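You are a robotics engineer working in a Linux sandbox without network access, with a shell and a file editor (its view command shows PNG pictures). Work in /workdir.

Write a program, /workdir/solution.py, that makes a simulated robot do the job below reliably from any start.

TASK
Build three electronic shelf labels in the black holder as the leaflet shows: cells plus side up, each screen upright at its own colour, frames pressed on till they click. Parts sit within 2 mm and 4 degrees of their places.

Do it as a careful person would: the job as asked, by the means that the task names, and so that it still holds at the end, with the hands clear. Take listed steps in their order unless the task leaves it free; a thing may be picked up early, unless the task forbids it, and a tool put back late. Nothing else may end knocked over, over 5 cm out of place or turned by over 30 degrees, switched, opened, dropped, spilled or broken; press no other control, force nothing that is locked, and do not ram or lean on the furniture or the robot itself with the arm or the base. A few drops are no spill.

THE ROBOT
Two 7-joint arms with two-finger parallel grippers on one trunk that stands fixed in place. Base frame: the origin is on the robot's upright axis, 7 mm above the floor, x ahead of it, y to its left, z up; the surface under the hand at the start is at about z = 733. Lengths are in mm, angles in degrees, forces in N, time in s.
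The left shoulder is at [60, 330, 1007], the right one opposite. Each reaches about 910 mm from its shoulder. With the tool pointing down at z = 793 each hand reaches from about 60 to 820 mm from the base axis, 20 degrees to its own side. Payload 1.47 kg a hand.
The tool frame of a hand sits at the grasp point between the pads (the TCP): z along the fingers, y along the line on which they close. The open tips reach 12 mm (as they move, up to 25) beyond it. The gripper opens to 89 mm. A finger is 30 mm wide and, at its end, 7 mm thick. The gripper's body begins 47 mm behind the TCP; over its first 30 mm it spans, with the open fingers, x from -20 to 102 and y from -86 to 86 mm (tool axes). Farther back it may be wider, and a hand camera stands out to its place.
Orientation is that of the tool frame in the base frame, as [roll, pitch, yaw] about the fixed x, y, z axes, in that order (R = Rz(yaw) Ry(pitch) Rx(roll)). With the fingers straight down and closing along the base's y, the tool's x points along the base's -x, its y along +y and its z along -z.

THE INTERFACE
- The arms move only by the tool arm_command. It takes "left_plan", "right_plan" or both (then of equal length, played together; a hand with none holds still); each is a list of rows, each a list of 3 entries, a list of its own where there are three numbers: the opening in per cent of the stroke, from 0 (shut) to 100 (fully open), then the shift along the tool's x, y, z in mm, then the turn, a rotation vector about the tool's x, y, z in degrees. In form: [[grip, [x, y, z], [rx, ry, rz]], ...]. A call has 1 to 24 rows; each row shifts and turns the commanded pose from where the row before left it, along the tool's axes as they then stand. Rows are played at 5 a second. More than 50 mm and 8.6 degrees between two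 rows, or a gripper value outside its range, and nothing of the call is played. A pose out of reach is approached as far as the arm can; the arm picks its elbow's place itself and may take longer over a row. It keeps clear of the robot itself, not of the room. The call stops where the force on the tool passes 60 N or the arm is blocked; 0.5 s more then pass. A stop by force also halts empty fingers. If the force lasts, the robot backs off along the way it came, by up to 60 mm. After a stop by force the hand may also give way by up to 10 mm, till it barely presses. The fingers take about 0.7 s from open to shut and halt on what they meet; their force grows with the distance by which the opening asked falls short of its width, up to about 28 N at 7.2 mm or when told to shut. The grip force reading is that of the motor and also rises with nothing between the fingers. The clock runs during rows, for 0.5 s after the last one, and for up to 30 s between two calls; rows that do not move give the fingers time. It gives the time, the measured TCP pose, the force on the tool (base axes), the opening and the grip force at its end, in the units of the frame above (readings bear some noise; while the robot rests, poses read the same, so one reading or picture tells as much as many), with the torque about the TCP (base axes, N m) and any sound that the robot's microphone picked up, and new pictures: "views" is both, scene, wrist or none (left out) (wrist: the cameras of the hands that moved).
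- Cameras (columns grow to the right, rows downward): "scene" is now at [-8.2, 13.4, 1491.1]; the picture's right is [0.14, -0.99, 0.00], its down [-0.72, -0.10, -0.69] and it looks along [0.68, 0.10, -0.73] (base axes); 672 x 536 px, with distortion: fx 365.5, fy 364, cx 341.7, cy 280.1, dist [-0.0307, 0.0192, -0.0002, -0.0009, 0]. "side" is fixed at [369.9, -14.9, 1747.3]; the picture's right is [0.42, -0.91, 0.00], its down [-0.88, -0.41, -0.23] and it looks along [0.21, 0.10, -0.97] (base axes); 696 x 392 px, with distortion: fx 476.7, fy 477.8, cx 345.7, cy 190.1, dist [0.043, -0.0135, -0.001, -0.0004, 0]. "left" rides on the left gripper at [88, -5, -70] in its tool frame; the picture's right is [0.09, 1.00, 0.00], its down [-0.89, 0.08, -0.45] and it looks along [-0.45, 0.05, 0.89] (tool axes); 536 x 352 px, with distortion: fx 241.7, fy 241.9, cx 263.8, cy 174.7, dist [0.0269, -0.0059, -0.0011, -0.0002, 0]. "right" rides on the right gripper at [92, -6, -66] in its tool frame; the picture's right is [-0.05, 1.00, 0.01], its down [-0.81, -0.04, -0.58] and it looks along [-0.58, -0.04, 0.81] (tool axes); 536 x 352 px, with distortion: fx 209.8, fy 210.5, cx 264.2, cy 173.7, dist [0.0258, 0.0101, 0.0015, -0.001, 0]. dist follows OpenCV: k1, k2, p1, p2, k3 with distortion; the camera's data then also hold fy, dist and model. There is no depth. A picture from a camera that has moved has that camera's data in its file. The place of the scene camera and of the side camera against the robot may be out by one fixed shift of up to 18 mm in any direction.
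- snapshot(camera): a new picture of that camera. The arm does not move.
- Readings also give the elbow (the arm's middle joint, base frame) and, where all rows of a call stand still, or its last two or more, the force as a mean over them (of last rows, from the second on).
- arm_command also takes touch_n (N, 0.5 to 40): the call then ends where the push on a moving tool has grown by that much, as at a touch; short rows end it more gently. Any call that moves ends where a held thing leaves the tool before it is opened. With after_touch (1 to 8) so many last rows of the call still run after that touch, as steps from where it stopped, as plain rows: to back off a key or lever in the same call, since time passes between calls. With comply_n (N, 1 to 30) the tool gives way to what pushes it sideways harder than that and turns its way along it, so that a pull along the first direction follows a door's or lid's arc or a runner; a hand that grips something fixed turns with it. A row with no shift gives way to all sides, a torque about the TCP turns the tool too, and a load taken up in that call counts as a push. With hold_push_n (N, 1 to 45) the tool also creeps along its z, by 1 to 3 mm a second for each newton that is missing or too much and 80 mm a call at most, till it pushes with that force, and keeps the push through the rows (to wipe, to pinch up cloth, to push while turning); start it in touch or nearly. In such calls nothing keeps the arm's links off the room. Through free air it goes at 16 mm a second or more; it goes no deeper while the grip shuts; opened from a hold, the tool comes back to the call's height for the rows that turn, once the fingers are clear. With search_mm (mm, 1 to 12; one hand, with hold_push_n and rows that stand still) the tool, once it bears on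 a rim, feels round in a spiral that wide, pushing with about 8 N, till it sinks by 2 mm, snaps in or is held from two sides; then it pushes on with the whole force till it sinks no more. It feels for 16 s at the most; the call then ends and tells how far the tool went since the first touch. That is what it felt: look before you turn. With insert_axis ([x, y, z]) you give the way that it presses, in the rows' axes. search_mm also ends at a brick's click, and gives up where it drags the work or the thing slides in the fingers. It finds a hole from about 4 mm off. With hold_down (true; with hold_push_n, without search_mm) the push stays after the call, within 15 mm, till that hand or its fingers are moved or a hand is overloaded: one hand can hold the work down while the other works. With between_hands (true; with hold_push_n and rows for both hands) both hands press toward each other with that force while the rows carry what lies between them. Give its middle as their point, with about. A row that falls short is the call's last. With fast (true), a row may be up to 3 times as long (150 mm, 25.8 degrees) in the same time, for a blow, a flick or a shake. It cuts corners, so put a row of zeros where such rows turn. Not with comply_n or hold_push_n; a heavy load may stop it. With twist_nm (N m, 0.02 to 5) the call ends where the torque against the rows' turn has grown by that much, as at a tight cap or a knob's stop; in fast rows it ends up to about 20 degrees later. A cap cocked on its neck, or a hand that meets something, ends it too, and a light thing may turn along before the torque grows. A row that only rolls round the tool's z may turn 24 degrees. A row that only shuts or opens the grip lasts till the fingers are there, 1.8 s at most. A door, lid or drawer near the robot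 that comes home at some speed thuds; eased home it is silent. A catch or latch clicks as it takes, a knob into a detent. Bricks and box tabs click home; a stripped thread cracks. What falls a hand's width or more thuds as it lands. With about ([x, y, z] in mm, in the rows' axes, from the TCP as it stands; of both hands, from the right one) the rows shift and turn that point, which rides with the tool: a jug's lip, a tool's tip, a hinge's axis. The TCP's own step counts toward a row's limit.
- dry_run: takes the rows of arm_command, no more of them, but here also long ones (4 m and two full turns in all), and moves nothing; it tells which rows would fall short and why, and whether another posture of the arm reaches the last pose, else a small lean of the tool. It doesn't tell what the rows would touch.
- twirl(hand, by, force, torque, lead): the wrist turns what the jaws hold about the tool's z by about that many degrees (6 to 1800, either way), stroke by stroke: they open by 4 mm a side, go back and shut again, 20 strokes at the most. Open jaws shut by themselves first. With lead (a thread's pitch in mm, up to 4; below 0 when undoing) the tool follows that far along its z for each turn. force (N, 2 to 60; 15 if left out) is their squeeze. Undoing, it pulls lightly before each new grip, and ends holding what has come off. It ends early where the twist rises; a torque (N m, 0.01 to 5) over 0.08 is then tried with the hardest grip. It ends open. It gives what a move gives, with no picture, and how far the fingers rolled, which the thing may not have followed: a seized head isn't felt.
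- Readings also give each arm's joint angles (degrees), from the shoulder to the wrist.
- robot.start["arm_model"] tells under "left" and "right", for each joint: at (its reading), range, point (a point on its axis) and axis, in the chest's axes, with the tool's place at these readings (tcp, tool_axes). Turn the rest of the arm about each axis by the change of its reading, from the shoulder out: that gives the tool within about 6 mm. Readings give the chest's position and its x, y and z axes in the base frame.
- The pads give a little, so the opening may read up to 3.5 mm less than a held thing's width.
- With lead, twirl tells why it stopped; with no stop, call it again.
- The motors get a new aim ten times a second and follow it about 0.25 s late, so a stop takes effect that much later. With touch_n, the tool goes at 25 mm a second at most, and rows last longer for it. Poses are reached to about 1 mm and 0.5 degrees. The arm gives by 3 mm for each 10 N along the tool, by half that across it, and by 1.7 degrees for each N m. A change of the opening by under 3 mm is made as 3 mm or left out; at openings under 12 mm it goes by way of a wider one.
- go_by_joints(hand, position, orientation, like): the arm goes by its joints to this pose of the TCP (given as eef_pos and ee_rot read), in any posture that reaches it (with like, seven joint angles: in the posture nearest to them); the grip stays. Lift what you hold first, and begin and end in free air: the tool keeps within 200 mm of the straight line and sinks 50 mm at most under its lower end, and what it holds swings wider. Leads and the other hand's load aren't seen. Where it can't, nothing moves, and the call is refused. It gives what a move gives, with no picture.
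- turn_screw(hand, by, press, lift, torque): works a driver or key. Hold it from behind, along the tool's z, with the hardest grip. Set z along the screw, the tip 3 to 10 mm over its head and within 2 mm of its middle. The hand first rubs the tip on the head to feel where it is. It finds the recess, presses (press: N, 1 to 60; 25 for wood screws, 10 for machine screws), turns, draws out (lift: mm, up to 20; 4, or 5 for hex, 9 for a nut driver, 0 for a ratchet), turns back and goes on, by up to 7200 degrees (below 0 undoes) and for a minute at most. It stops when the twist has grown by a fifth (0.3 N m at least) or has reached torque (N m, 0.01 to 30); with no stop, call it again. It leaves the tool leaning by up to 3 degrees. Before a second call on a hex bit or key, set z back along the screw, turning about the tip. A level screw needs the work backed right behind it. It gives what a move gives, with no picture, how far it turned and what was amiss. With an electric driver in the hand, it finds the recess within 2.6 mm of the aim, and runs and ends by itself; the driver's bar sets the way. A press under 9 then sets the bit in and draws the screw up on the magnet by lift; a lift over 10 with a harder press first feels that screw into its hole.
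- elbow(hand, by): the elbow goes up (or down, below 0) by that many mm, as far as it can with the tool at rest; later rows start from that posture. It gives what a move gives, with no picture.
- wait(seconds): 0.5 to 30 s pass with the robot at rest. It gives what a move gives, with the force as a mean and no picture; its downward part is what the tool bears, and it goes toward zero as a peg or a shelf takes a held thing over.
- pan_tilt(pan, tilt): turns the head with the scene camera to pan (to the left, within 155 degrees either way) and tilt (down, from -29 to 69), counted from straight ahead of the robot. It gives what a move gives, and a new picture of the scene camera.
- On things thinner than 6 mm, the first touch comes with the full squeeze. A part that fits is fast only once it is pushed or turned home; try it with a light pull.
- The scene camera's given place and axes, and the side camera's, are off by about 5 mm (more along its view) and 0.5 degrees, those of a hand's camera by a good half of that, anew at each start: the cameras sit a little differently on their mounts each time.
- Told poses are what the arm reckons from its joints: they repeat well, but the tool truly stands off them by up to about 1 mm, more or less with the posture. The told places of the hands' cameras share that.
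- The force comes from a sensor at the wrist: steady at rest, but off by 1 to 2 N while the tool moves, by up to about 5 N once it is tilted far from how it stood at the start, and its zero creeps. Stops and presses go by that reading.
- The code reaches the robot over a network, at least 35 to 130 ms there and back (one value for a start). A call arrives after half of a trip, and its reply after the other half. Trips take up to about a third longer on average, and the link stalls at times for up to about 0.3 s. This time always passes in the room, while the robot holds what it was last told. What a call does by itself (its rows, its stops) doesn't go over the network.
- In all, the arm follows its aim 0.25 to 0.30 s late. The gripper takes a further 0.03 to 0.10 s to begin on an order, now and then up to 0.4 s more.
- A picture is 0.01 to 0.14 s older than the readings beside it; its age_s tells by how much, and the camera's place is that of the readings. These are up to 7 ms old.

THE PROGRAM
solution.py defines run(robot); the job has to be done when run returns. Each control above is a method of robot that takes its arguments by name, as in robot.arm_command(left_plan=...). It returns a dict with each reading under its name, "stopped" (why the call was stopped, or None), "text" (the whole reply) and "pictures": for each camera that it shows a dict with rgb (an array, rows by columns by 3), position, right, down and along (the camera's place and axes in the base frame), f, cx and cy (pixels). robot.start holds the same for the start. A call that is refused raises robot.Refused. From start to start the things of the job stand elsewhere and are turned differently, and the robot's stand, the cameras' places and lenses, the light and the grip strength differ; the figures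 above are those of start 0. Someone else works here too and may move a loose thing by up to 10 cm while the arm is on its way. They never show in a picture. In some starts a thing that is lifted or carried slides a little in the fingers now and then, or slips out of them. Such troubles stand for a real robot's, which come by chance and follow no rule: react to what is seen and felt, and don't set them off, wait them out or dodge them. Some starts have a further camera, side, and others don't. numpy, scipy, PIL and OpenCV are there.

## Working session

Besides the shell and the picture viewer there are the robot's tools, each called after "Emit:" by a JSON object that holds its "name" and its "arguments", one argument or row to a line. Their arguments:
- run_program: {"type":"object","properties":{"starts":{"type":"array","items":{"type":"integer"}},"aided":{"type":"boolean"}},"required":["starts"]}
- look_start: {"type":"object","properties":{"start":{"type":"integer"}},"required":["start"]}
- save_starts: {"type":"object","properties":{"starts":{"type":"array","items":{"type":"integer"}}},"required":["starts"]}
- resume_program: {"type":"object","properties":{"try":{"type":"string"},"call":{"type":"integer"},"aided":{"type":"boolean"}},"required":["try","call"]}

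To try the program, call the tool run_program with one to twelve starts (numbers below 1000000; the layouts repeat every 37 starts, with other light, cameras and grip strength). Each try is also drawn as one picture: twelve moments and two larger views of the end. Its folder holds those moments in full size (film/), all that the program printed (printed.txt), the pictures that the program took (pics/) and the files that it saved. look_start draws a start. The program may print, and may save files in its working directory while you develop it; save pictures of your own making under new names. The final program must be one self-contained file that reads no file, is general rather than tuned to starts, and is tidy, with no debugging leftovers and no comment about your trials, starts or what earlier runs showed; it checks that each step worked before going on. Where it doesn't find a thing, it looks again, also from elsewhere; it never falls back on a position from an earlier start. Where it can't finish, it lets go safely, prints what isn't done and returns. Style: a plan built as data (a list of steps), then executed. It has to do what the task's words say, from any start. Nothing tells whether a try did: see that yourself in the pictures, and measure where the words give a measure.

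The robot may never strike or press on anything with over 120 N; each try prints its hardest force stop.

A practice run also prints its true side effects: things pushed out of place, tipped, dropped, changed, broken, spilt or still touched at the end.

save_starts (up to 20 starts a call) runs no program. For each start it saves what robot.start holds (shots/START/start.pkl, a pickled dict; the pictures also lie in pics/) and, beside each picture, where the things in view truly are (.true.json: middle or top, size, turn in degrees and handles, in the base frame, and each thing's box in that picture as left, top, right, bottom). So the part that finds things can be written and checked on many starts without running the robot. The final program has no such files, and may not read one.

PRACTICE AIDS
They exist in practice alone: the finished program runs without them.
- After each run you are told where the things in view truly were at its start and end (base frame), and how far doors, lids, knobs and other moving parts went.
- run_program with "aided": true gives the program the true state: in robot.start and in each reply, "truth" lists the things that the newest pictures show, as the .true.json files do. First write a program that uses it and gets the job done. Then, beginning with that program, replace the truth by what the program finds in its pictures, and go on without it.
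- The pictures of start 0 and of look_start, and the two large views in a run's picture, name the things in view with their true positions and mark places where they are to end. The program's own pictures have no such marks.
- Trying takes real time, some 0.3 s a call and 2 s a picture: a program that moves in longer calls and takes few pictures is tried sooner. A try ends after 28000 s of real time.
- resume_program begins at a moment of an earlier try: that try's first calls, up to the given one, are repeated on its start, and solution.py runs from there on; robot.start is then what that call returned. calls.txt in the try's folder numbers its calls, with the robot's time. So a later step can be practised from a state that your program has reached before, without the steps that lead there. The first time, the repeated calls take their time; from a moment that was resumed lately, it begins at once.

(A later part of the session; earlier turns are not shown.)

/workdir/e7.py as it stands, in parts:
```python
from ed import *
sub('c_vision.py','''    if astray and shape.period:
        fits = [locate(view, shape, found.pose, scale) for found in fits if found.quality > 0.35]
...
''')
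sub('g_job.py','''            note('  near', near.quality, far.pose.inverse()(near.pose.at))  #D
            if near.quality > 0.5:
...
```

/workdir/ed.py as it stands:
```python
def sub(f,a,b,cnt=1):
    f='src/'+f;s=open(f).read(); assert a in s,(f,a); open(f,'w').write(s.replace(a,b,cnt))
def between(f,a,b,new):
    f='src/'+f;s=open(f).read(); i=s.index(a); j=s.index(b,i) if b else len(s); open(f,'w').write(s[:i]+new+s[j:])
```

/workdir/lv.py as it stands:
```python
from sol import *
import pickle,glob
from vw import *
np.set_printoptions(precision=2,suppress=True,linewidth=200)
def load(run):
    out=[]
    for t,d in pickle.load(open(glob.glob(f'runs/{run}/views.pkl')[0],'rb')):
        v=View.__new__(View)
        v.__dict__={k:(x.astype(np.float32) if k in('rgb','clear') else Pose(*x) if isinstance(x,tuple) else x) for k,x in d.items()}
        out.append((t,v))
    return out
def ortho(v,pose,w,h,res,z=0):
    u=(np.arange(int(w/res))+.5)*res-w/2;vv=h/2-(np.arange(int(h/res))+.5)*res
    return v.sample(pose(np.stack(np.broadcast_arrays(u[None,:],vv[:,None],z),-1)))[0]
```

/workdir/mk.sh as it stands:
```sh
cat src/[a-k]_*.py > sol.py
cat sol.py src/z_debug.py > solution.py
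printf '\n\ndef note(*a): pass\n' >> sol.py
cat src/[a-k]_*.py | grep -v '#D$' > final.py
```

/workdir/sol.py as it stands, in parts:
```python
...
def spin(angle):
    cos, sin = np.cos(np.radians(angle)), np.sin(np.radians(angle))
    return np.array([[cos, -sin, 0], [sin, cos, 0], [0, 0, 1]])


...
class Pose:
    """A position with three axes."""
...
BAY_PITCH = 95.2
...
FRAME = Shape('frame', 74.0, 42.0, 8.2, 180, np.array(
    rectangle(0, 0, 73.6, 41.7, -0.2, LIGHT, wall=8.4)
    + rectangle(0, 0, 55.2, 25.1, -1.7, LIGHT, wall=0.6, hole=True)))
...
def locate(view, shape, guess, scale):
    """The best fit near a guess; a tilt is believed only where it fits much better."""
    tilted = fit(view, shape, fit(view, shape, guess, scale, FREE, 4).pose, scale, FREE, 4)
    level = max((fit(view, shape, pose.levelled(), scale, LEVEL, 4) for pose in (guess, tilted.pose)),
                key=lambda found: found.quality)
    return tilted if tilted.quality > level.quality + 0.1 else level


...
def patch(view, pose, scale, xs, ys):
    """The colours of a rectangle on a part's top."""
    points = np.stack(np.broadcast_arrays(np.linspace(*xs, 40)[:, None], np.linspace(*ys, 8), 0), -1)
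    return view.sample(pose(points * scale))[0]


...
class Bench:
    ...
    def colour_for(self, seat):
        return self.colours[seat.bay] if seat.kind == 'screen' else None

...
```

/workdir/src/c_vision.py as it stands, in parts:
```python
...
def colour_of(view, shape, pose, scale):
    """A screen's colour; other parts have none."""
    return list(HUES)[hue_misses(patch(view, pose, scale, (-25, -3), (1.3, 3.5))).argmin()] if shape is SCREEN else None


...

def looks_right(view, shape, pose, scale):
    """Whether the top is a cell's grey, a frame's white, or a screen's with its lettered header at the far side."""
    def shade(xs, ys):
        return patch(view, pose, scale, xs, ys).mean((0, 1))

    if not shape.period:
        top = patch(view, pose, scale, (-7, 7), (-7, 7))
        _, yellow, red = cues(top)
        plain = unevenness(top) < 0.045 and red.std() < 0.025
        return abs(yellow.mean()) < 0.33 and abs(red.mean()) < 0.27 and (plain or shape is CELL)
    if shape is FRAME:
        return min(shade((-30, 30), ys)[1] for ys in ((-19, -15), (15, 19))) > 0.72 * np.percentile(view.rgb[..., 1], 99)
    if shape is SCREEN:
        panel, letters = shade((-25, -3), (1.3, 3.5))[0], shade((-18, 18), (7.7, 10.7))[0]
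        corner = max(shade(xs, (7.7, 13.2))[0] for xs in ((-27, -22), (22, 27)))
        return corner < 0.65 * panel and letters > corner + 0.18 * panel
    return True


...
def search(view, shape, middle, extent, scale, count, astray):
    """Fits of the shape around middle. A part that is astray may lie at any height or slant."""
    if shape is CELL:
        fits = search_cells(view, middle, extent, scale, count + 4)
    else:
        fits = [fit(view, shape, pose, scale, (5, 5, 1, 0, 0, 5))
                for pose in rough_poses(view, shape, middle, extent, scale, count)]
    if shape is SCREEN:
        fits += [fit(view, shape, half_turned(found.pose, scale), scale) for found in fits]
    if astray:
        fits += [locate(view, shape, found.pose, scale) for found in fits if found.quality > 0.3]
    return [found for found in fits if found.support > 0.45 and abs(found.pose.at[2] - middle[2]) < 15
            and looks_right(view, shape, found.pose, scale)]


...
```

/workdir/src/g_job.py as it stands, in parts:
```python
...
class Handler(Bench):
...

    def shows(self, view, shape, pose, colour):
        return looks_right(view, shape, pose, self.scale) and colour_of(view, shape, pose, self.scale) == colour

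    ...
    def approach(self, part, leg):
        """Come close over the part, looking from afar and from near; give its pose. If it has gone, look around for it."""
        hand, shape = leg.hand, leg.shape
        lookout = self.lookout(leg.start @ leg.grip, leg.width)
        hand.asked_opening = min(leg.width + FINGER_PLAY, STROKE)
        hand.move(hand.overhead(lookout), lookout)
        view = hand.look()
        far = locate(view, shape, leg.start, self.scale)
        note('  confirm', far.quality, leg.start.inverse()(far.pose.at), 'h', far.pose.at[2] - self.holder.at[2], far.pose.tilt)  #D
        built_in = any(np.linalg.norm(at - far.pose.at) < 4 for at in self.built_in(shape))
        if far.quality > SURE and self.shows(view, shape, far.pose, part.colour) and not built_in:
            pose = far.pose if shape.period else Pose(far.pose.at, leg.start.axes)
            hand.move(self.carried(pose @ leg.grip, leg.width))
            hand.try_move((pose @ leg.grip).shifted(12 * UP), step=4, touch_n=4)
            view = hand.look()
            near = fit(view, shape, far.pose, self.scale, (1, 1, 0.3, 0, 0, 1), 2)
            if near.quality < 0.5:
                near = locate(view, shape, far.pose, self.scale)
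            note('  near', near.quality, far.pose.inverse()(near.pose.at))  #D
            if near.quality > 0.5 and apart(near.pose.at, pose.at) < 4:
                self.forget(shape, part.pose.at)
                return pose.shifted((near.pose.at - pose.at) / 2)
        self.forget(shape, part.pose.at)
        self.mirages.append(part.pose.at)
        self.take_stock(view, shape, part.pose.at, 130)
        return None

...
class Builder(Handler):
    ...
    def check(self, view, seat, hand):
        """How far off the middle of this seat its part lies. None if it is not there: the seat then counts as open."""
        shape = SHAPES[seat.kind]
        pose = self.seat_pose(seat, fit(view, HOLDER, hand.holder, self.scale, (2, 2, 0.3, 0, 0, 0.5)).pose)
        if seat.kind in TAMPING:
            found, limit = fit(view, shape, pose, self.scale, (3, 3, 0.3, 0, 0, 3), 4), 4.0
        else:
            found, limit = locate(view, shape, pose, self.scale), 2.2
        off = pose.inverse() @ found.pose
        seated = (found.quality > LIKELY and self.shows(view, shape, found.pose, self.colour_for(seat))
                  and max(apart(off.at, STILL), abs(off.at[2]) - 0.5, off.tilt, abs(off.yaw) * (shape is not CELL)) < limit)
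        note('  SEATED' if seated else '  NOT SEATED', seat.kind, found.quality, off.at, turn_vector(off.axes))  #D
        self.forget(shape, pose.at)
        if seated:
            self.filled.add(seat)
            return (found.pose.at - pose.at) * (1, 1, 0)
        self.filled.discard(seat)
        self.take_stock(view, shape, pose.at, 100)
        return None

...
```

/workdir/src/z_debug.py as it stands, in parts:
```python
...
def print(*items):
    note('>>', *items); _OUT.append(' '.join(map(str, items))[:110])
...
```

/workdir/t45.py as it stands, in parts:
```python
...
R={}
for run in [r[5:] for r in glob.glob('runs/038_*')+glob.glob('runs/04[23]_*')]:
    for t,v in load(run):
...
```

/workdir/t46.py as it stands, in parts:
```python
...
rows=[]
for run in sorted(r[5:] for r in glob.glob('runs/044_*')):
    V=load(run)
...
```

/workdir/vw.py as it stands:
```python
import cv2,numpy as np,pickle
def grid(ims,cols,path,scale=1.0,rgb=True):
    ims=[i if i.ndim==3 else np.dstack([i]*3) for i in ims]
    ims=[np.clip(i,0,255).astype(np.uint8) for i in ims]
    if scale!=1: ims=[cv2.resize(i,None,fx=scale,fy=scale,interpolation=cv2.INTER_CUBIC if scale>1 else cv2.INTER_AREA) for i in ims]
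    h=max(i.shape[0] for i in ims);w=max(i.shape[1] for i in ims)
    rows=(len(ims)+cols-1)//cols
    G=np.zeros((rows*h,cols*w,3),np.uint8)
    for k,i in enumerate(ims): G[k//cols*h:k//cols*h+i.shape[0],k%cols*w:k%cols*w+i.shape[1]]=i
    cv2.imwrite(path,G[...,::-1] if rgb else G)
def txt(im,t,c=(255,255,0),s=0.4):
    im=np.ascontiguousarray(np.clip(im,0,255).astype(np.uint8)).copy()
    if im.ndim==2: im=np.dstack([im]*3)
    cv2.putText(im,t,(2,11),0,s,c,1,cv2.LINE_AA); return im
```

```bash
cd /workdir && python - <<'E'
import pickle
rows=pickle.load(open('fr.pkl','rb'))
for r in sorted(rows,key=lambda r:-r[3]):
    if r[3]<0.86: print(*r)
E
cat > t47.py <<'E'
from lv import *
ims=[]
for run,i,x,y in(('87',29,542,-176),('64',19,379,-192),('64',89,475,-175),('91',87,448,-90)):
    t,v=load('044_start'+run)[i];H=Pose(*v.ctx['holder'])
    ims.append(txt(ortho(v,Pose((x,y,H.at[2]),spin(-90)),130,130,0.55),run))
grid(ims,4,'v/a.png')
E
python t47.py
```

```text
59 16 view_over 0.85 0.7 1.0 1.03 1.01 [378.0, -65.0]
72 16 view_over 0.85 0.85 1.0 1.01 1.02 [410.0, -321.0]
100 85 approach 0.84 0.59 0.86 1.01 0.99 [378.0, -46.0]
63 15 view_over 0.84 0.84 1.01 1.04 1.04 [394.0, -172.0]
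66 17 view_over 0.84 0.84 1.0 1.03 1.03 [464.0, -217.0]
71 17 view_over 0.84 0.84 0.97 0.98 1.0 [575.0, -298.0]
71 81 approach 0.84 0.84 0.95 0.97 1.0 [576.0, -298.0]
87 97 approach 0.84 0.84 1.01 1.03 1.01 [516.0, -65.0]
100 91 approach 0.83 0.83 0.96 1.01 1.02 [378.0, -49.0]
59 15 view_over 0.83 0.83 1.02 1.04 1.03 [415.0, 58.0]
66 18 view_over 0.83 0.83 0.91 0.94 0.92 [403.0, -72.0]
71 87 approach 0.83 0.83 0.88 0.97 1.03 [425.0, -203.0]
72 85 approach 0.83 0.69 0.82 0.86 0.85 [515.0, -269.0]
87 17 view_over 0.83 0.83 0.99 1.0 1.02 [543.0, -176.0]
100 15 view_over 0.82 0.82 1.03 1.06 1.05 [395.0, -171.0]
59 29 approach 0.82 0.82 0.96 0.98 0.98 [487.0, 291.0]
59 85 approach 0.82 0.82 0.96 1.03 1.01 [486.0, 291.0]
91 17 view_over 0.82 0.82 0.96 0.98 0.96 [497.0, -285.0]
61 85 approach 0.81 0.81 0.81 0.88 0.92 [417.0, -229.0]
66 16 view_over 0.81 0.81 0.92 0.94 0.93 [331.0, -193.0]
72 79 approach 0.81 0.81 0.96 0.97 0.98 [441.0, -219.0]
62 18 view_over 0.8 0.77 0.84 0.89 0.84 [523.0, -133.0]
71 17 view_over 0.8 0.8 0.96 0.99 1.01 [451.0, -383.0]
72 18 view_over 0.8 0.8 1.08 1.11 1.1 [515.0, -269.0]
87 14 view_over 0.8 0.8 1.07 1.09 1.09 [502.0, 291.0]
87 29 approach 0.8 0.6 0.63 0.74 0.7 [542.0, -176.0]
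91 16 view_over 0.8 0.63 0.96 1.01 1.02 [417.0, -200.0]
91 17 view_over 0.8 0.8 1.01 1.02 1.01 [448.0, -92.0]
100 16 view_over 0.79 0.79 0.97 1.03 1.0 [399.0, -263.0]
59 14 view_over 0.79 0.79 1.05 1.08 1.09 [486.0, 291.0]
63 18 view_over 0.79 0.79 1.03 1.08 1.04 [400.0, -258.0]
71 16 view_over 0.79 0.75 0.99 1.02 1.04 [425.0, -203.0]
72 16 view_over 0.79 0.79 0.96 0.99 0.96 [515.0, -271.0]
100 18 view_over 0.78 0.78 1.02 1.06 1.04 [397.0, -260.0]
62 18 view_over 0.78 0.78 1.01 1.04 1.02 [611.0, -259.0]
64 16 view_over 0.78 0.78 0.96 0.99 1.01 [475.0, -175.0]
87 16 view_over 0.78 0.78 0.98 1.0 1.0 [543.0, -177.0]
87 18 view_over 0.78 0.78 1.06 1.09 1.06 [516.0, -65.0]
59 19 approach 0.77 0.77 0.98 1.0 0.99 [379.0, -64.0]
61 16 view_over 0.77 0.69 1.01 1.03 1.04 [455.0, -103.0]
63 18 view_over 0.77 0.77 1.01 1.05 1.05 [397.0, -169.0]
66 16 view_over 0.77 0.77 0.93 0.95 0.93 [404.0, -72.0]
100 18 view_over 0.76 0.76 1.02 1.06 1.05 [394.0, -171.0]
59 16 view_over 0.76 0.76 1.03 1.05 1.04 [486.0, 292.0]
61 14 view_over 0.76 0.73 1.11 1.14 1.11 [475.0, 154.0]
63 29 approach 0.76 0.67 0.85 0.98 0.96 [401.0, -260.0]
64 19 approach 0.76 0.48 0.36 0.62 0.7 [379.0, -192.0]
66 91 approach 0.76 0.76 0.94 0.98 0.94 [390.0, -228.0]
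71 15 view_over 0.76 0.76 1.13 1.15 1.18 [426.0, -203.0]
71 16 view_over 0.76 0.76 0.98 1.0 1.03 [576.0, -299.0]
73 18 view_over 0.76 0.76 0.95 0.99 0.95 [617.0, -2.0]
100 81 approach 0.75 0.75 0.91 0.96 1.09 [399.0, -260.0]
62 85 approach 0.75 0.75 0.86 0.89 0.99 [611.0, -260.0]
66 18 view_over 0.75 0.75 0.97 0.99 0.99 [330.0, -193.0]
66 79 approach 0.75 0.75 0.95 0.97 1.0 [390.0, -228.0]
73 16 view_over 0.75 0.75 1.01 1.06 1.02 [618.0, -3.0]
64 16 view_over 0.74 0.74 1.0 1.02 1.04 [483.0, 208.0]
64 85 approach 0.74 0.74 0.96 1.0 0.98 [474.0, -174.0]
71 18 view_over 0.74 0.58 0.94 1.03 1.02 [449.0, -383.0]
73 18 view_over 0.74 0.74 1.02 1.06 1.04 [515.0, -82.0]
73 29 approach 0.74 0.62 0.93 1.0 1.0 [535.0, 49.0]
64 85 approach 0.73 0.73 0.84 0.86 0.85 [380.0, -193.0]
66 81 approach 0.72 0.72 0.91 0.97 0.93 [464.0, -217.0]
63 16 view_over 0.71 0.71 0.99 1.02 1.0 [401.0, -259.0]
66 15 view_over 0.71 0.71 0.91 0.93 0.93 [404.0, -73.0]
91 87 approach 0.71 0.71 0.77 0.85 0.97 [448.0, -90.0]
61 17 view_over 0.7 0.7 0.94 0.98 0.99 [476.0, 159.0]
63 85 approach 0.7 0.7 0.82 0.89 1.07 [399.0, -261.0]
64 25 approach 0.7 0.52 0.96 1.0 1.02 [473.0, -176.0]
91 16 view_over 0.7 0.7 0.95 0.98 0.97 [497.0, -284.0]
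62 29 approach 0.69 0.49 0.97 1.01 1.0 [520.0, -37.0]
71 29 approach 0.69 0.67 0.96 0.98 1.01 [425.0, -204.0]
73 16 view_over 0.69 0.67 1.01 1.03 1.04 [516.0, -83.0]
91 25 approach 0.69 0.69 0.99 1.0 1.0 [448.0, -92.0]
62 15 view_over 0.68 0.68 1.03 1.05 1.05 [526.0, -135.0]
62 95 approach 0.68 0.68 0.8 0.89 1.05 [526.0, -135.0]
73 15 view_over 0.68 0.68 1.02 1.05 1.06 [534.0, 49.0]
71 18 view_over 0.67 0.53 0.93 1.03 0.99 [411.0, -197.0]
91 15 view_over 0.67 0.67 1.07 1.09 1.07 [448.0, -92.0]
71 87 approach 0.65 0.6 0.89 0.97 0.99 [414.0, -199.0]
91 97 approach 0.65 0.65 0.88 0.98 0.97 [497.0, -284.0]
61 18 view_over 0.64 0.56 1.0 1.02 1.01 [416.0, -229.0]
64 19 approach 0.64 0.64 0.89 0.9 0.91 [474.0, -174.0]
66 16 view_over 0.64 0.64 0.9 0.93 0.92 [465.0, -218.0]
73 18 view_over 0.64 0.54 0.9 0.96 0.92 [533.0, 51.0]
91 87 approach 0.64 0.54 0.93 0.98 0.98 [418.0, -210.0]
100 91 approach 0.62 0.56 0.9 1.01 0.98 [377.0, -61.0]
59 17 view_over 0.62 0.62 0.95 1.0 0.98 [392.0, -62.0]
61 17 view_over 0.62 0.62 0.92 0.98 0.94 [468.0, -105.0]
62 25 approach 0.62 0.62 0.99 1.0 0.99 [613.0, -257.0]
64 89 approach 0.62 0.62 0.72 0.77 0.97 [463.0, -171.0]
72 17 view_over 0.62 0.62 0.91 0.97 0.95 [522.0, -259.0]
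59 79 approach 0.61 0.61 0.92 0.97 0.96 [365.0, -66.0]
61 15 view_over 0.61 0.61 1.01 1.07 1.02 [485.0, 166.0]
61 17 view_over 0.61 0.61 0.9 0.98 0.92 [426.0, -216.0]
64 15 view_over 0.61 0.61 0.99 1.04 0.99 [487.0, 219.0]
64 17 view_over 0.61 0.61 0.91 0.99 0.92 [463.0, -170.0]
66 17 view_over 0.61 0.61 0.96 1.01 0.99 [393.0, -66.0]
66 85 approach 0.61 0.61 0.8 0.91 1.0 [392.0, -67.0]
71 17 view_over 0.61 0.61 0.91 1.0 0.98 [413.0, -197.0]
71 18 view_over 0.61 0.61 0.94 0.99 0.96 [587.0, -305.0]
72 14 view_over 0.61 0.61 0.52 0.62 0.83 [450.0, 38.0]
72 17 view_over 0.61 0.61 0.98 1.02 0.99 [452.0, -213.0]
73 85 approach 0.61 0.55 0.77 0.83 0.91 [509.0, -71.0]
59 15 view_over 0.6 0.6 0.95 1.02 0.97 [493.0, 307.0]
59 17 view_over 0.6 0.6 0.92 0.99 0.95 [364.0, -67.0]
59 85 approach 0.6 0.53 0.95 1.03 0.97 [491.0, 304.0]
62 16 view_over 0.6 0.6 0.96 1.02 0.97 [519.0, -20.0]
62 79 approach 0.6 0.6 0.9 0.97 0.96 [519.0, -22.0]
62 89 approach 0.6 0.6 0.85 0.9 0.94 [610.0, -248.0]
64 17 view_over 0.6 0.6 0.91 0.99 0.93 [487.0, -179.0]
66 17 view_over 0.6 0.6 0.95 0.99 0.97 [334.0, -181.0]
71 18 view_over 0.6 0.6 0.94 0.99 0.97 [563.0, -291.0]
71 87 approach 0.6 0.53 0.82 0.97 1.0 [439.0, -209.0]
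91 17 view_over 0.6 0.6 0.93 0.98 0.93 [509.0, -286.0]
59 16 view_over 0.59 0.59 0.97 1.04 0.98 [422.0, 71.0]
62 15 view_over 0.59 0.59 0.95 1.05 1.0 [519.0, -18.0]
62 17 view_over 0.59 0.59 0.94 1.0 0.96 [519.0, -122.0]
63 16 view_over 0.59 0.59 0.96 1.01 1.0 [402.0, -155.0]
64 17 view_over 0.59 0.59 0.92 0.99 0.92 [387.0, -179.0]
64 17 view_over 0.59 0.59 0.9 0.97 0.9 [375.0, -207.0]
64 79 approach 0.59 0.59 0.86 0.95 0.97 [487.0, 218.0]
64 89 approach 0.59 0.59 0.73 0.78 0.96 [488.0, -180.0]
66 17 view_over 0.59 0.59 0.96 1.01 1.0 [415.0, -77.0]
87 29 approach 0.59 0.59 0.87 0.97 0.91 [513.0, -77.0]
91 16 view_over 0.59 0.59 0.96 1.04 0.96 [432.0, -96.0]
91 16 view_over 0.59 0.59 0.99 1.04 0.99 [461.0, -88.0]
100 91 approach 0.58 0.54 0.95 1.01 0.98 [380.0, -37.0]
59 85 approach 0.58 0.53 0.92 1.03 0.97 [481.0, 279.0]
61 15 view_over 0.58 0.58 0.98 1.06 1.0 [469.0, 140.0]
61 89 approach 0.58 0.58 0.83 0.95 0.95 [442.0, -100.0]
62 16 view_over 0.58 0.58 0.94 1.0 0.96 [519.0, -123.0]
62 17 view_over 0.58 0.58 0.94 1.0 0.94 [533.0, -147.0]
63 15 view_over 0.58 0.58 0.97 1.03 0.99 [389.0, -185.0]
63 17 view_over 0.58 0.58 0.97 1.01 0.98 [412.0, -252.0]
63 85 approach 0.58 0.52 0.8 0.94 1.01 [388.0, -267.0]
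64 18 view_over 0.58 0.58 0.85 0.93 0.87 [460.0, -169.0]
64 79 approach 0.58 0.58 0.84 0.9 0.96 [477.0, 194.0]
72 16 view_over 0.58 0.58 0.91 0.98 0.93 [523.0, -259.0]
72 17 view_over 0.58 0.58 0.98 1.03 1.0 [413.0, -308.0]
87 15 view_over 0.58 0.58 1.0 1.07 1.03 [499.0, 304.0]
87 16 view_over 0.58 0.58 0.96 1.04 0.96 [519.0, -50.0]
87 91 approach 0.58 0.58 0.94 1.02 0.98 [555.0, -175.0]
87 91 approach 0.58 0.58 0.9 0.97 0.94 [531.0, -178.0]
```

View /workdir/v/a.png

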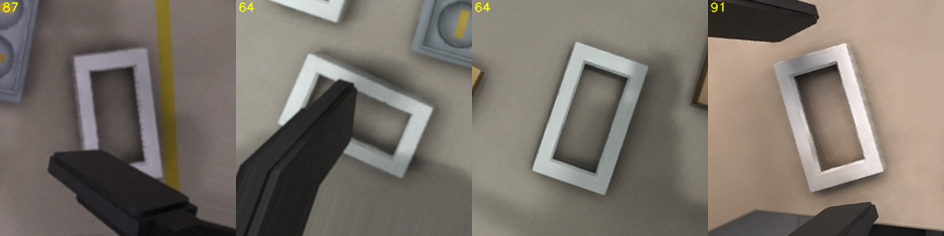

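```bash
cd /workdir && cat > t48.py <<'E'
from lv import *
R={}
for run in sorted(r[5:] for r in glob.glob('runs/044_*')+glob.glob('runs/038_*')):
    for i,(t,v) in enumerate(load(run)):
        c=v.ctx
        if not c.get('holder') or 'seat' not in c: continue
        H=Pose(*c['holder']);k=c['scale']
        if t=='view_over' and c['seat'][0] in('screen','frame','shell','cell'):
            g=H@Pose(np.array([c['seat'][1]*BAY_PITCH,0,17.2])*k);key=c['seat'][0]
        elif t=='approach' and c['seat'][0] in('frame','shell') and 'start' in c:
            g=Pose(*c['start']);key='loose '+c['seat'][0]
        else: continue
        if key=='cell' and i%3: continue
        f=locate(v,FRAME,g,k)
        P=[patch(v,f.pose,k,(-30,30),ys) for ys in((-19,-15),(15,19))]
        top=np.percentile(v.rgb[...,1],99)
        R.setdefault(key,[]).append((f.quality,min(p[...,1].mean() for p in P)/top,min(np.percentile(p[...,1],90) for p in P)/top,max(p[...,1].mean() for p in P)/top))
pickle.dump(R,open('fr2.pkl','wb'))
for k,a in R.items():
    a=np.array(a);print(k,len(a));b=a[a[:,0]>0.55]
    print('  q',np.percentile(a[:,0],[0,5,50,95,100]), 'n>0.55',len(b))
    if len(b):
        for j,n in enumerate(('minmean','min90','maxmean')): print('  ',n,np.percentile(b[:,j+1],[0,5,50,95,100]))
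E
timeout 570 python t48.py
```

```text
loose shell 137
  q [0.01 0.15 0.45 0.61 0.64] n>0.55 22
   minmean [0.38 0.39 0.49 0.65 0.66]
   min90 [0.48 0.49 0.58 0.81 0.81]
   maxmean [0.45 0.48 0.56 0.73 0.74]
shell 71
  q [0.   0.27 0.7  0.71 0.73] n>0.55 65
   minmean [0.35 0.45 0.51 0.59 0.64]
   min90 [0.41 0.51 0.58 0.69 0.79]
   maxmean [0.46 0.48 0.56 0.63 0.65]
cell 44
  q [0.58 0.62 0.67 0.7  0.7 ] n>0.55 44
   minmean [0.34 0.45 0.49 0.57 0.66]
   min90 [0.4  0.49 0.57 0.68 0.81]
   maxmean [0.46 0.49 0.55 0.63 0.66]
screen 69
  q [0.   0.17 0.51 0.6  0.61] n>0.55 24
   minmean [0.29 0.3  0.36 0.52 0.57]
   min90 [0.39 0.44 0.48 0.64 0.66]
   maxmean [0.3  0.33 0.46 0.58 0.63]
loose frame 134
  q [0.02 0.66 0.87 0.98 0.99] n>0.55 131
   minmean [0.58 0.67 0.9  0.98 1.01]
   min90 [0.61 0.75 0.95 1.02 1.06]
   maxmean [0.64 0.81 0.99 1.04 1.12]
frame 146
  q [0.   0.45 0.91 0.99 1.  ] n>0.55 129
   minmean [0.24 0.76 0.91 0.96 1.  ]
   min90 [0.26 0.8  0.94 0.98 1.  ]
   maxmean [0.25 0.94 0.99 1.02 1.06]
```

```bash
cd /workdir && python - <<'E'
from ed import *
sub('c_vision.py','''def looks_right(view, shape, pose, scale):
    """Whether the top is a cell's grey, a frame's white, or a screen's with its lettered header at the far side."""
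    def shade(xs, ys):
        return patch(view, pose, scale, xs, ys).mean((0, 1))

    if not shape.period:
        top = patch(view, pose, scale, (-7, 7), (-7, 7))''','''def looks_right(view, shape, found):
    """Whether a fit's top is a cell's grey, a frame's white, or a screen's with its lettered header at the far side.

    A frame with a clear outline passes in shadow too.
    """
    def shade(xs, ys):
        return patch(view, found.pose, found.scale, xs, ys).mean((0, 1))

    if not shape.period:
        top = patch(view, found.pose, found.scale, (-7, 7), (-7, 7))''')
sub('c_vision.py','''        return min(shade((-30, 30), ys)[1] for ys in ((-19, -15), (15, 19))) > 0.72 * np.percentile(view.rgb[..., 1], 99)
''','''        dimmer_bar = min(shade((-30, 30), ys)[1] for ys in ((-19, -15), (15, 19)))
        return found.quality > 0.8 or dimmer_bar > 0.72 * np.percentile(view.rgb[..., 1], 99)
''')
sub('c_vision.py','looks_right(view, shape, found.pose, scale)]','looks_right(view, shape, found)]')
sub('g_job.py','''    def shows(self, view, shape, pose, colour):
        return looks_right(view, shape, pose, self.scale) and colour_of(view, shape, pose, self.scale) == colour''','''    def shows(self, view, shape, found, colour):
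        return looks_right(view, shape, found) and colour_of(view, shape, found.pose, self.scale) == colour''')
sub('g_job.py','self.shows(view, shape, far.pose, part.colour)','self.shows(view, shape, far, part.colour)')
sub('g_job.py','self.shows(view, shape, found.pose, self.colour_for(seat))','self.shows(view, shape, found, self.colour_for(seat))')
E
grep -n "looks_right\|\.shows(" src/*.py; sh mk.sh; n=$(grep -n "fit a frame in label 2" runs/044_start62/log.txt | head -1 | cut -d: -f1); sed -n "$n,+62p" runs/044_start62/log.txt | cut -c1-190
```

```text
src/c_vision.py:213:def looks_right(view, shape, found):
src/c_vision.py:257:            and looks_right(view, shape, found)]
src/g_job.py:44:        return looks_right(view, shape, found) and colour_of(view, shape, found.pose, self.scale) == colour
src/g_job.py:61:        if far.quality > SURE and self.shows(view, shape, far, part.colour) and not built_in:
src/g_job.py:337:        seated = (found.quality > LIKELY and self.shows(view, shape, found, self.colour_for(seat))
fit a frame in label 2 727.40
  leg right cost 0.03 lean 20.00 twist -1.47 [ 611.68 -260.04  740.33] [705.53 -19.76 757.95]
  [view 84] approach 732.10
  confirm 0.97 [-0.04 -0.06 -0.48] h -0.49 0.00
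  [view 85] approach 736.00
  near 0.71 [0.11 0.4  0.4 ]
  grip -0.17 [ 0.7 -0.7 -0.5] depth 4.97
  [view 86] place 747.60
  in hand 0.69 [-0.01 -0.2   0.9 ] [ 0.06 -0.   -0.11]
  SEATED screen 0.82 [-0.32 -0.31  0.02] [ 0.    0.   -0.02]
  holder 0.88 [0.26 0.17 0.32] shell 0.56 [-0.42  0.19 -0.14] 0.03
  [view 87] hover 750.90
  in hand 0.73 [0.45 0.75 0.07] [-2.64 -0.13 -0.23]
  down [0.68 0.18 8.07] [ 0.7 -0.7  0.3]
  down [-0.12  0.18  9.47] [ 0.6 -0.6 -0.4]
  down [0.19 0.29 9.87] [ 0.6 -0.7 -0.4]
  down [ 0.58 -0.01  8.87] [ 0.6 -1.   0.2]
  down [-0.11 -0.02  8.47] [ 0.6 -0.8  0.2]
>> fit a frame in label 2: the part does not go down into its seat
    off [-2.    0.13  0.33] [-0.12  0.01 -0.26] [1.7, 23.8, 4.8, 125.5, -10.2, 12.2, 9.8]
  down [ 0.6  -0.07  7.15] [ 0.8 -0.9  0.2]
    off [-1.57 -0.69 -0.3 ] [ 0.1 -0.1 -0.3] [-13.7, -19.1, -5.4, 121.4, -1.7, 77.6, -18.1]
fit a frame in label 2 792.20
    off [-0.51  1.36 -0.51] [ 0.05  0.41 -0.02] [18.3, 38.1, 11.3, 99.1, -38.8, 24.6, 53.2]
  [view 88] view_over 797.70
  SEATED screen 0.74 [ 0.84  0.65 -0.01] [ 0.    0.   -0.07]
      press 5 [0.3 0.2 0. ] [-0.2 -1.7  7.5] 0.00 [-42.9, 19.0, 56.5]
  TAMP screen right 30.00 [ 0.04 -0.06]
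    off [ 2.03 -2.09 -0.4 ] [0.3 0.  0. ] [-15.5, -18.2, -4.0, 120.6, -1.0, 77.6, -19.1]
  leg right cost 0.03 lean 20.00 twist -1.51 [ 611.53 -260.04  740.05] [705.53 -19.76 757.95]
  [view 89] approach 818.00
  confirm 0.96 [-0.29  0.17 -0.02] h -0.31 0.00
  [view 90] approach 821.90
  near 0.69 [-0.29  0.34  0.38]
    off [-1.37  0.45 -0.64] [-0.01  0.1   0.02] [0.2, 29.0, 5.0, 125.6, -18.1, 5.9, 16.0]
  grip -0.17 [ 0.8 -0.9 -0.5] depth 5.32
  [view 91] place 832.70
  in hand 0.67 [0.57 0.14 0.33] [ 0.63 -0.02 -0.12]
  SEATED screen 0.72 [ 0.49  0.43 -0.18] [0.   0.   0.03]
  holder 0.88 [0.42 0.16 0.47] shell 0.62 [ 0.05  0.36 -0.09] -0.12
  [view 92] hover 836.10
  in hand 0.79 [-0.02  0.29 -0.33] [-0.54 -0.09  0.05]
  down [0.14 0.36 0.55] [ 0.8 -1.1  0.2]
      bear 9 [ 0.   0.1 -0.5] [ 0.9 -1.2 10.1] 75.60
    ! snap None 841.50
      bear 16 [-0.1  0.  -1.3] [ 1.  -1.1 16.7] 75.60
      eased [-0.2 -0.1 -1.2] [ 0.5 -0.8  0.2] 75.60
  [view 93] view_over 847.40
  SEATED frame 0.81 [ 0.17  0.79 -0.2 ] [0.   0.   0.04]
fit a frame in label 3 852.10
  leg right cost 0.02 lean 20.00 twist 7.70 [ 526.   -134.07  740.07] [ 715.15 -116.75  757.95]
  [view 94] approach 856.30
  confirm 0.97 [-0.92  0.4   0.13] h -0.14 0.00
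  [view 95] approach 860.20
  near 0.68 [0.07 0.34 0.1 ]
  grip -0.17 [ 1.2 -1.5  2.5] depth 4.91
  [view 96] place 871.00
  in hand 0.64 [-0.5  -1.44  2.03] [-1.62  0.13  0.22]
  SEATED screen 0.73 [ 0.    0.16 -0.04] [0.   0.   0.11]
  holder 0.96 [0.18 0.53 0.25] shell 0.58 [-0.27  0.12 -0.15] 0.01
  [view 97] hover 874.30
  in hand 0.77 [-0.37 -0.19  1.23] [-2.43 -0.3  -0.17]
  down [ 0.6  -0.13  4.11] [ 1.4 -1.1  1.6]
```

```bash
cd /workdir && cat exp/inject.py; cat inj.py; sh mk.sh; python -m pyflakes final.py 2>&1 | head; awk 'length>130' final.py | wc -l; awk '{print length}' final.py | sort -n | tail -5; grep -n "note(" final.py; wc final.py
```

```text
# ---- practice: let each part go once on its way
_rng=None;_cur={};_pick=Handler.pick
KINDS=('shell','cell','screen','frame')
def _dropping_pick(self,part,leg):
    ok=_pick(self,part,leg)
    if ok and _cur.pop('armed',False) and leg.shape.name in KINDS:
        h=leg.hand;u=0 if _rng.random()<.5 else _rng.random()
        a,b=h.aim,self.carried(leg.end@leg.grip,leg.width)
        here=a@self.held.grip.inverse();there=b@self.held.grip.inverse()
        base=here if u<.5 else there
        at=here.at+u*(there.at-here.at)+np.append(_rng.normal(0,4,2),0)
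        tip=_rng.uniform(-15,15)
        h.try_move(h.within_reach(Pose(at+3*UP,base.axes@turn((tip,0,0)))@self.held.grip),step=25)
        h.set_opening(leg.width+5);h.try_move(h.aim.shifted(15*UP));h.set_opening(0)
        note('  INJECT',leg.shape.name,'u',float(u),at.round())
        raise Setback('injected')
    return ok
Handler.pick=_dropping_pick
def _run(robot):
    global _rng
    _rng=np.random.default_rng(int(abs(robot.start['left_eef_pos'][0])*10+robot.start['pictures']['left']['rgb'].sum())%99991)
    builder=Builder(robot);dead=set();res=[]
    for step in PLAN:
        seat=step.arguments[0] if step.arguments and isinstance(step.arguments[0],Seat) else None
        if seat and seat.bay in dead and seat.kind!='cell': continue
        _cur['armed']=step.name.startswith('fit')
        for n in range(8):
            note(step.name,max(hand.reading['time_s'] for hand in builder.hands))
            done=attempt(robot,builder,step)
            for chore in TIDY_UP: attempt(robot,builder,chore)
            if done or sum('no such' in o and step.name in o for o in _OUT[-3:])==3: break
        if seat: res.append(seat.kind[:2]+(str(n) if done else 'X'))
        if not done:
            if not seat: return
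            dead.add(seat.bay)
    _OUT[:]=[' '.join(res)]
"inj.py RUN [n]: compact story of injected drops that needed > n attempts"
import sys,re
L=open(f'runs/{sys.argv[1]}/log.txt').read().split('\n');N=int(sys.argv[2]) if len(sys.argv)>2 else 2;W=int(sys.argv[3]) if len(sys.argv)>3 else 700
S=[];v=''
for l in L:
    l=re.sub(' +',' ',l).strip().replace('[ ','[').replace('.0,',',').replace("'', ",'').replace(', ',',')
    if l.startswith('[view'): v=l.split()[1][:-1]
    if l.startswith('INJECT'): S.append([l[7:]])
    elif not S: continue
    elif l.startswith('>>') and 'injected' not in l: S[-1].append('>>'+l.split(': ',1)[1].replace('the ','')[:22].replace('fingers did not catch ','!'))
    elif l.startswith('LOST'): S[-1].append('v%s LOST'%v+re.sub(r'\[.*?\]','',l[7:],count=1))
    elif ' seen ' in l and '[]' not in l: S[-1].append('v%s '%v+l)
    elif l.startswith('leg') and 'lean 68' not in l: m=re.search(r'lean (\d+).*twist (\S+)\.\d+ \[(\S+) (\S+)',l);S[-1].append('%s%s@%d,%d'%(l[4],m[1],float(m[3]),float(m[4])))
    elif l.startswith('confirm'): t=l.split();S[-1].append('v%s c%s h%.0f t%.0f'%(v,t[1],float(t[-2]),float(t[-1])))
    elif l.startswith('grip'): t=l.split();S[-1].append('grip%s d%s'%(t[1],t[-1]))
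    elif l.startswith(('SEATED','NOT SEATED','DRAW','TAMP')): S[-1].append('v%s '%v*('NOT' in l)+(l[:3] if 'TAMP' not in l else 'T'+l[l.index('['):]))
    elif l.startswith(('met','DISLODGE')): S[-1].append(l[:22])
    elif 'Error' in l: S[-1].append(l)
for s in S:
    if sum(x.startswith('>>') for x in s)>=N: print(' '.join(s)[:W]);print()
python3.13: No module named pyflakes
1
125
126
127
127
136
 1456  7991 68350 final.py
```

```bash
cd /workdir && sh mk.sh && cat exp/inject.py >> solution.py
```

```text
(no output)
```

Emit:
{"name": "run_program", "arguments": {
  "starts": [22,26,29,35]
}}

```text
start 22: the program ran to its end; ended at 1924 s after 1106 calls; force stops 0; side effects: none; picture: runs/046_start22/film.png
truly, at the start (base frame, mm): label back shell middle [364.0, -155.0, 741.0], turned 96.0 degrees; coin cell middle [671.0, 232.0, 753.0], turned 84.0 degrees; coin cell middle [497.0, -239.0, 753.0], turned 87.0 degrees; white price screen middle [541.0, 215.0, 753.0], turned -78.0 degrees; label back shell middle [448.0, 191.0, 741.0], turned -90.0 degrees; coin cell middle [727.0, 214.0, 753.0], turned 38.0 degrees; coin cell middle [554.0, -235.0, 753.0], turned -99.0 degrees; yellow price screen middle [504.0, 17.0, 753.0], turned 81.0 degrees; label back shell middle [470.0, -92.0, 741.0], turned 76.0 degrees; coin cell middle [784.0, 191.0, 753.0], turned 74.0 degrees; coin cell middle [615.0, -232.0, 753.0], turned -107.0 degrees; red price screen middle [523.0, 119.0, 753.0], turned -85.0 degrees; label front frame middle [380.0, -64.0, 739.0], turned 9.0 degrees; label front frame middle [487.0, 291.0, 739.0], turned 68.0 degrees; label front frame middle [415.0, 58.0, 739.0], turned 57.0 degrees; sign post middle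 [501.0, -326.0, 814.0], turned -92.0 degrees
truly, at the end (base frame, mm): label back shell middle [674.0, 112.0, 750.0], turned 76.0 degrees; coin cell middle [630.0, -70.0, 750.0], turned 68.0 degrees; coin cell middle [671.0, 98.0, 750.0], turned 171.0 degrees; white price screen middle [674.0, 112.0, 756.0], turned -104.0 degrees; label back shell middle [650.0, 13.0, 750.0], turned -104.0 degrees; coin cell middle [678.0, 127.0, 750.0], turned 14.0 degrees; coin cell middle [647.0, -1.0, 750.0], turned -75.0 degrees; yellow price screen middle [650.0, 13.0, 756.0], turned -104.0 degrees; label back shell middle [626.0, -85.0, 750.0], turned 76.0 degrees; coin cell middle [654.0, 28.0, 750.0], turned 9.0 degrees; coin cell middle [601.0, -202.0, 748.0], turned 178.0 degrees; red price screen middle [523.0, 119.0, 753.0], turned -85.0 degrees; label front frame middle [650.0, 13.0, 758.0], turned 76.0 degrees; label front frame middle [487.0, 291.0, 739.0], turned 68.0 degrees; label front frame middle [674.0, 112.0, 758.0], turned 76.0 degrees; sign post middle [501.0, -326.0, 814.0], turned -92.0 degrees
sh1 sh1 sh1 ce1 ce3 ce4 ce2 ce3 ceX sc1 sc1 fr1 fr1 fr0 fr0

start 26: the program ran to its end; ended at 2146 s after 1405 calls; force stops 0; side effects: none; picture: runs/046_start26/film.png
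truly, at the start (base frame, mm): label back shell middle [417.0, 124.0, 755.0], turned -113.0 degrees; coin cell middle [541.0, 113.0, 765.0], turned 72.0 degrees; coin cell middle [513.0, -359.0, 765.0], turned 107.0 degrees; white price screen middle [562.0, 25.0, 767.0], turned 42.0 degrees; label back shell middle [471.0, 48.0, 755.0], turned -109.0 degrees; coin cell middle [592.0, 112.0, 765.0], turned 87.0 degrees; coin cell middle [560.0, -343.0, 765.0], turned 125.0 degrees; yellow price screen middle [513.0, -152.0, 767.0], turned 87.0 degrees; label back shell middle [408.0, -350.0, 755.0], turned 112.0 degrees; coin cell middle [648.0, 116.0, 765.0], turned 95.0 degrees; coin cell middle [607.0, -316.0, 765.0], turned -53.0 degrees; red price screen middle [538.0, -68.0, 767.0], turned -114.0 degrees; label front frame middle [395.0, -171.0, 753.0], turned 68.0 degrees; label front frame middle [380.0, -48.0, 753.0], turned -97.0 degrees; label front frame middle [400.0, -260.0, 753.0], turned -151.0 degrees; sign post middle [557.0, -441.0, 835.0], turned -71.0 degrees
truly, at the end (base frame, mm): label back shell middle [638.0, -17.0, 765.0], turned -99.0 degrees; coin cell middle [636.0, -30.0, 766.0], turned 41.0 degrees; coin cell middle [629.0, -96.0, 763.0], turned 139.0 degrees; white price screen middle [562.0, 25.0, 767.0], turned 42.0 degrees; label back shell middle [626.0, -110.0, 762.0], turned -99.0 degrees; coin cell middle [614.0, -189.0, 763.0], turned 52.0 degrees; coin cell middle [629.0, -92.0, 768.0], turned -162.0 degrees; yellow price screen middle [513.0, -152.0, 767.0], turned 87.0 degrees; label back shell middle [611.0, -203.0, 762.0], turned 81.0 degrees; coin cell middle [640.0, -2.0, 766.0], turned -43.0 degrees; coin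 cell middle [625.0, -124.0, 763.0], turned 42.0 degrees; red price screen middle [536.0, -67.0, 767.0], turned -113.0 degrees; label front frame middle [395.0, -171.0, 753.0], turned 68.0 degrees; label front frame middle [380.0, -48.0, 753.0], turned -97.0 degrees; label front frame middle [400.0, -260.0, 753.0], turned -151.0 degrees; sign post middle [557.0, -441.0, 835.0], turned -71.0 degrees
sh1 sh1 sh1 ceX ce1 ce1 ceX ce5 ceX

start 29: the program ran to its end; ended at 1597 s after 1059 calls; force stops 0; side effects: none; picture: runs/046_start29/film.png
truly, at the start (base frame, mm): label back shell middle [471.0, 229.0, 737.0], turned -75.0 degrees; coin cell middle [605.0, 234.0, 747.0], turned -91.0 degrees; coin cell middle [580.0, -255.0, 747.0], turned -112.0 degrees; white price screen middle [543.0, 21.0, 748.0], turned 79.0 degrees; label back shell middle [446.0, 115.0, 737.0], turned -110.0 degrees; coin cell middle [663.0, 232.0, 747.0], turned -63.0 degrees; coin cell middle [633.0, -280.0, 747.0], turned 89.0 degrees; yellow price screen middle [555.0, 121.0, 748.0], turned -100.0 degrees; label back shell middle [454.0, 16.0, 737.0], turned -97.0 degrees; coin cell middle [715.0, 224.0, 747.0], turned -78.0 degrees; coin cell middle [683.0, -292.0, 747.0], turned -89.0 degrees; red price screen middle [542.0, -73.0, 748.0], turned 89.0 degrees; label front frame middle [403.0, -73.0, 735.0], turned 154.0 degrees; label front frame middle [330.0, -193.0, 735.0], turned 72.0 degrees; label front frame middle [464.0, -218.0, 735.0], turned -141.0 degrees; sign post middle [594.0, -356.0, 808.0], turned -105.0 degrees
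truly, at the end (base frame, mm): label back shell middle [613.0, -115.0, 744.0], turned -102.0 degrees; coin cell middle [635.0, -11.0, 745.0], turned -130.0 degrees; coin cell middle [616.0, -101.0, 745.0], turned 117.0 degrees; white price screen middle [652.0, 69.0, 750.0], turned -102.0 degrees; label back shell middle [652.0, 68.0, 744.0], turned -102.0 degrees; coin cell middle [655.0, 82.0, 745.0], turned -93.0 degrees; coin cell middle [630.0, -38.0, 745.0], turned 113.0 degrees; yellow price screen middle [633.0, -24.0, 750.0], turned -101.0 degrees; label back shell middle [632.0, -24.0, 744.0], turned -101.0 degrees; coin cell middle [649.0, 54.0, 745.0], turned -39.0 degrees; coin cell middle [610.0, -129.0, 745.0], turned -48.0 degrees; red price screen middle [613.0, -115.0, 750.0], turned -102.0 degrees; label front frame middle [613.0, -115.0, 752.0], turned 78.0 degrees; label front frame middle [632.0, -24.0, 752.0], turned 78.0 degrees; label front frame middle [652.0, 68.0, 752.0], turned -102.0 degrees; spacer sleeve middle [478.0, -417.0, 753.0], turned -95.0 degrees
sh1 sh1 sh1 ce1 ce1 ce1 ce1 ce4 ce1 sc1 sc1 sc1 fr1 fr1 fr1 fr0 fr0 fr0

start 35: the program ran to its end; ended at 1908 s after 1190 calls; force stops 2, the hardest at 60 N; side effects: none; picture: runs/046_start35/film.png
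truly, at the start (base frame, mm): label back shell middle [538.0, 149.0, 747.0], turned -88.0 degrees; coin cell middle [679.0, 156.0, 758.0], turned -96.0 degrees; coin cell middle [633.0, -326.0, 758.0], turned 51.0 degrees; white price screen middle [587.0, -97.0, 760.0], turned 45.0 degrees; label back shell middle [466.0, 44.0, 747.0], turned -100.0 degrees; coin cell middle [732.0, 156.0, 758.0], turned -87.0 degrees; coin cell middle [691.0, -332.0, 758.0], turned -102.0 degrees; yellow price screen middle [556.0, -180.0, 760.0], turned 76.0 degrees; label back shell middle [466.0, -99.0, 747.0], turned -88.0 degrees; coin cell middle [793.0, 156.0, 758.0], turned 89.0 degrees; coin cell middle [744.0, -347.0, 758.0], turned -94.0 degrees; red price screen middle [629.0, -6.0, 760.0], turned -90.0 degrees; label front frame middle [441.0, -221.0, 746.0], turned -145.0 degrees; label front frame middle [410.0, -321.0, 746.0], turned -102.0 degrees; label front frame middle [515.0, -269.0, 746.0], turned -123.0 degrees; thumb nut middle [510.0, -363.0, 749.0], turned -76.0 degrees
truly, at the end (base frame, mm): label back shell middle [718.0, -1.0, 755.0], turned -98.0 degrees; coin cell middle [692.0, -175.0, 756.0], turned -118.0 degrees; coin cell middle [688.0, -204.0, 756.0], turned 35.0 degrees; white price screen middle [718.0, -1.0, 761.0], turned -98.0 degrees; label back shell middle [709.0, -82.0, 760.0], turned -84.0 degrees; coin cell middle [720.0, 13.0, 756.0], turned -113.0 degrees; coin cell middle [711.0, -97.0, 759.0], turned -60.0 degrees; yellow price screen middle [663.0, -103.0, 752.0], turned -110.0 degrees; label back shell middle [690.0, -189.0, 755.0], turned -98.0 degrees; coin cell middle [716.0, -15.0, 756.0], turned 63.0 degrees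; coin cell middle [708.0, -68.0, 761.0], turned -58.0 degrees; red price screen middle [690.0, -189.0, 761.0], turned -98.0 degrees; label front frame middle [718.0, -1.0, 763.0], turned -98.0 degrees; label front frame middle [410.0, -321.0, 746.0], turned -102.0 degrees; label front frame middle [690.0, -189.0, 763.0], turned -98.0 degrees; green header board middle [397.0, -500.0, 780.0], turned -101.0 degrees
sh1 sh1 sh1 ce1 ce1 ce1 ce1 ce1 ce6 sc1 scX sc2 fr1 fr1 fr0 fr0
```

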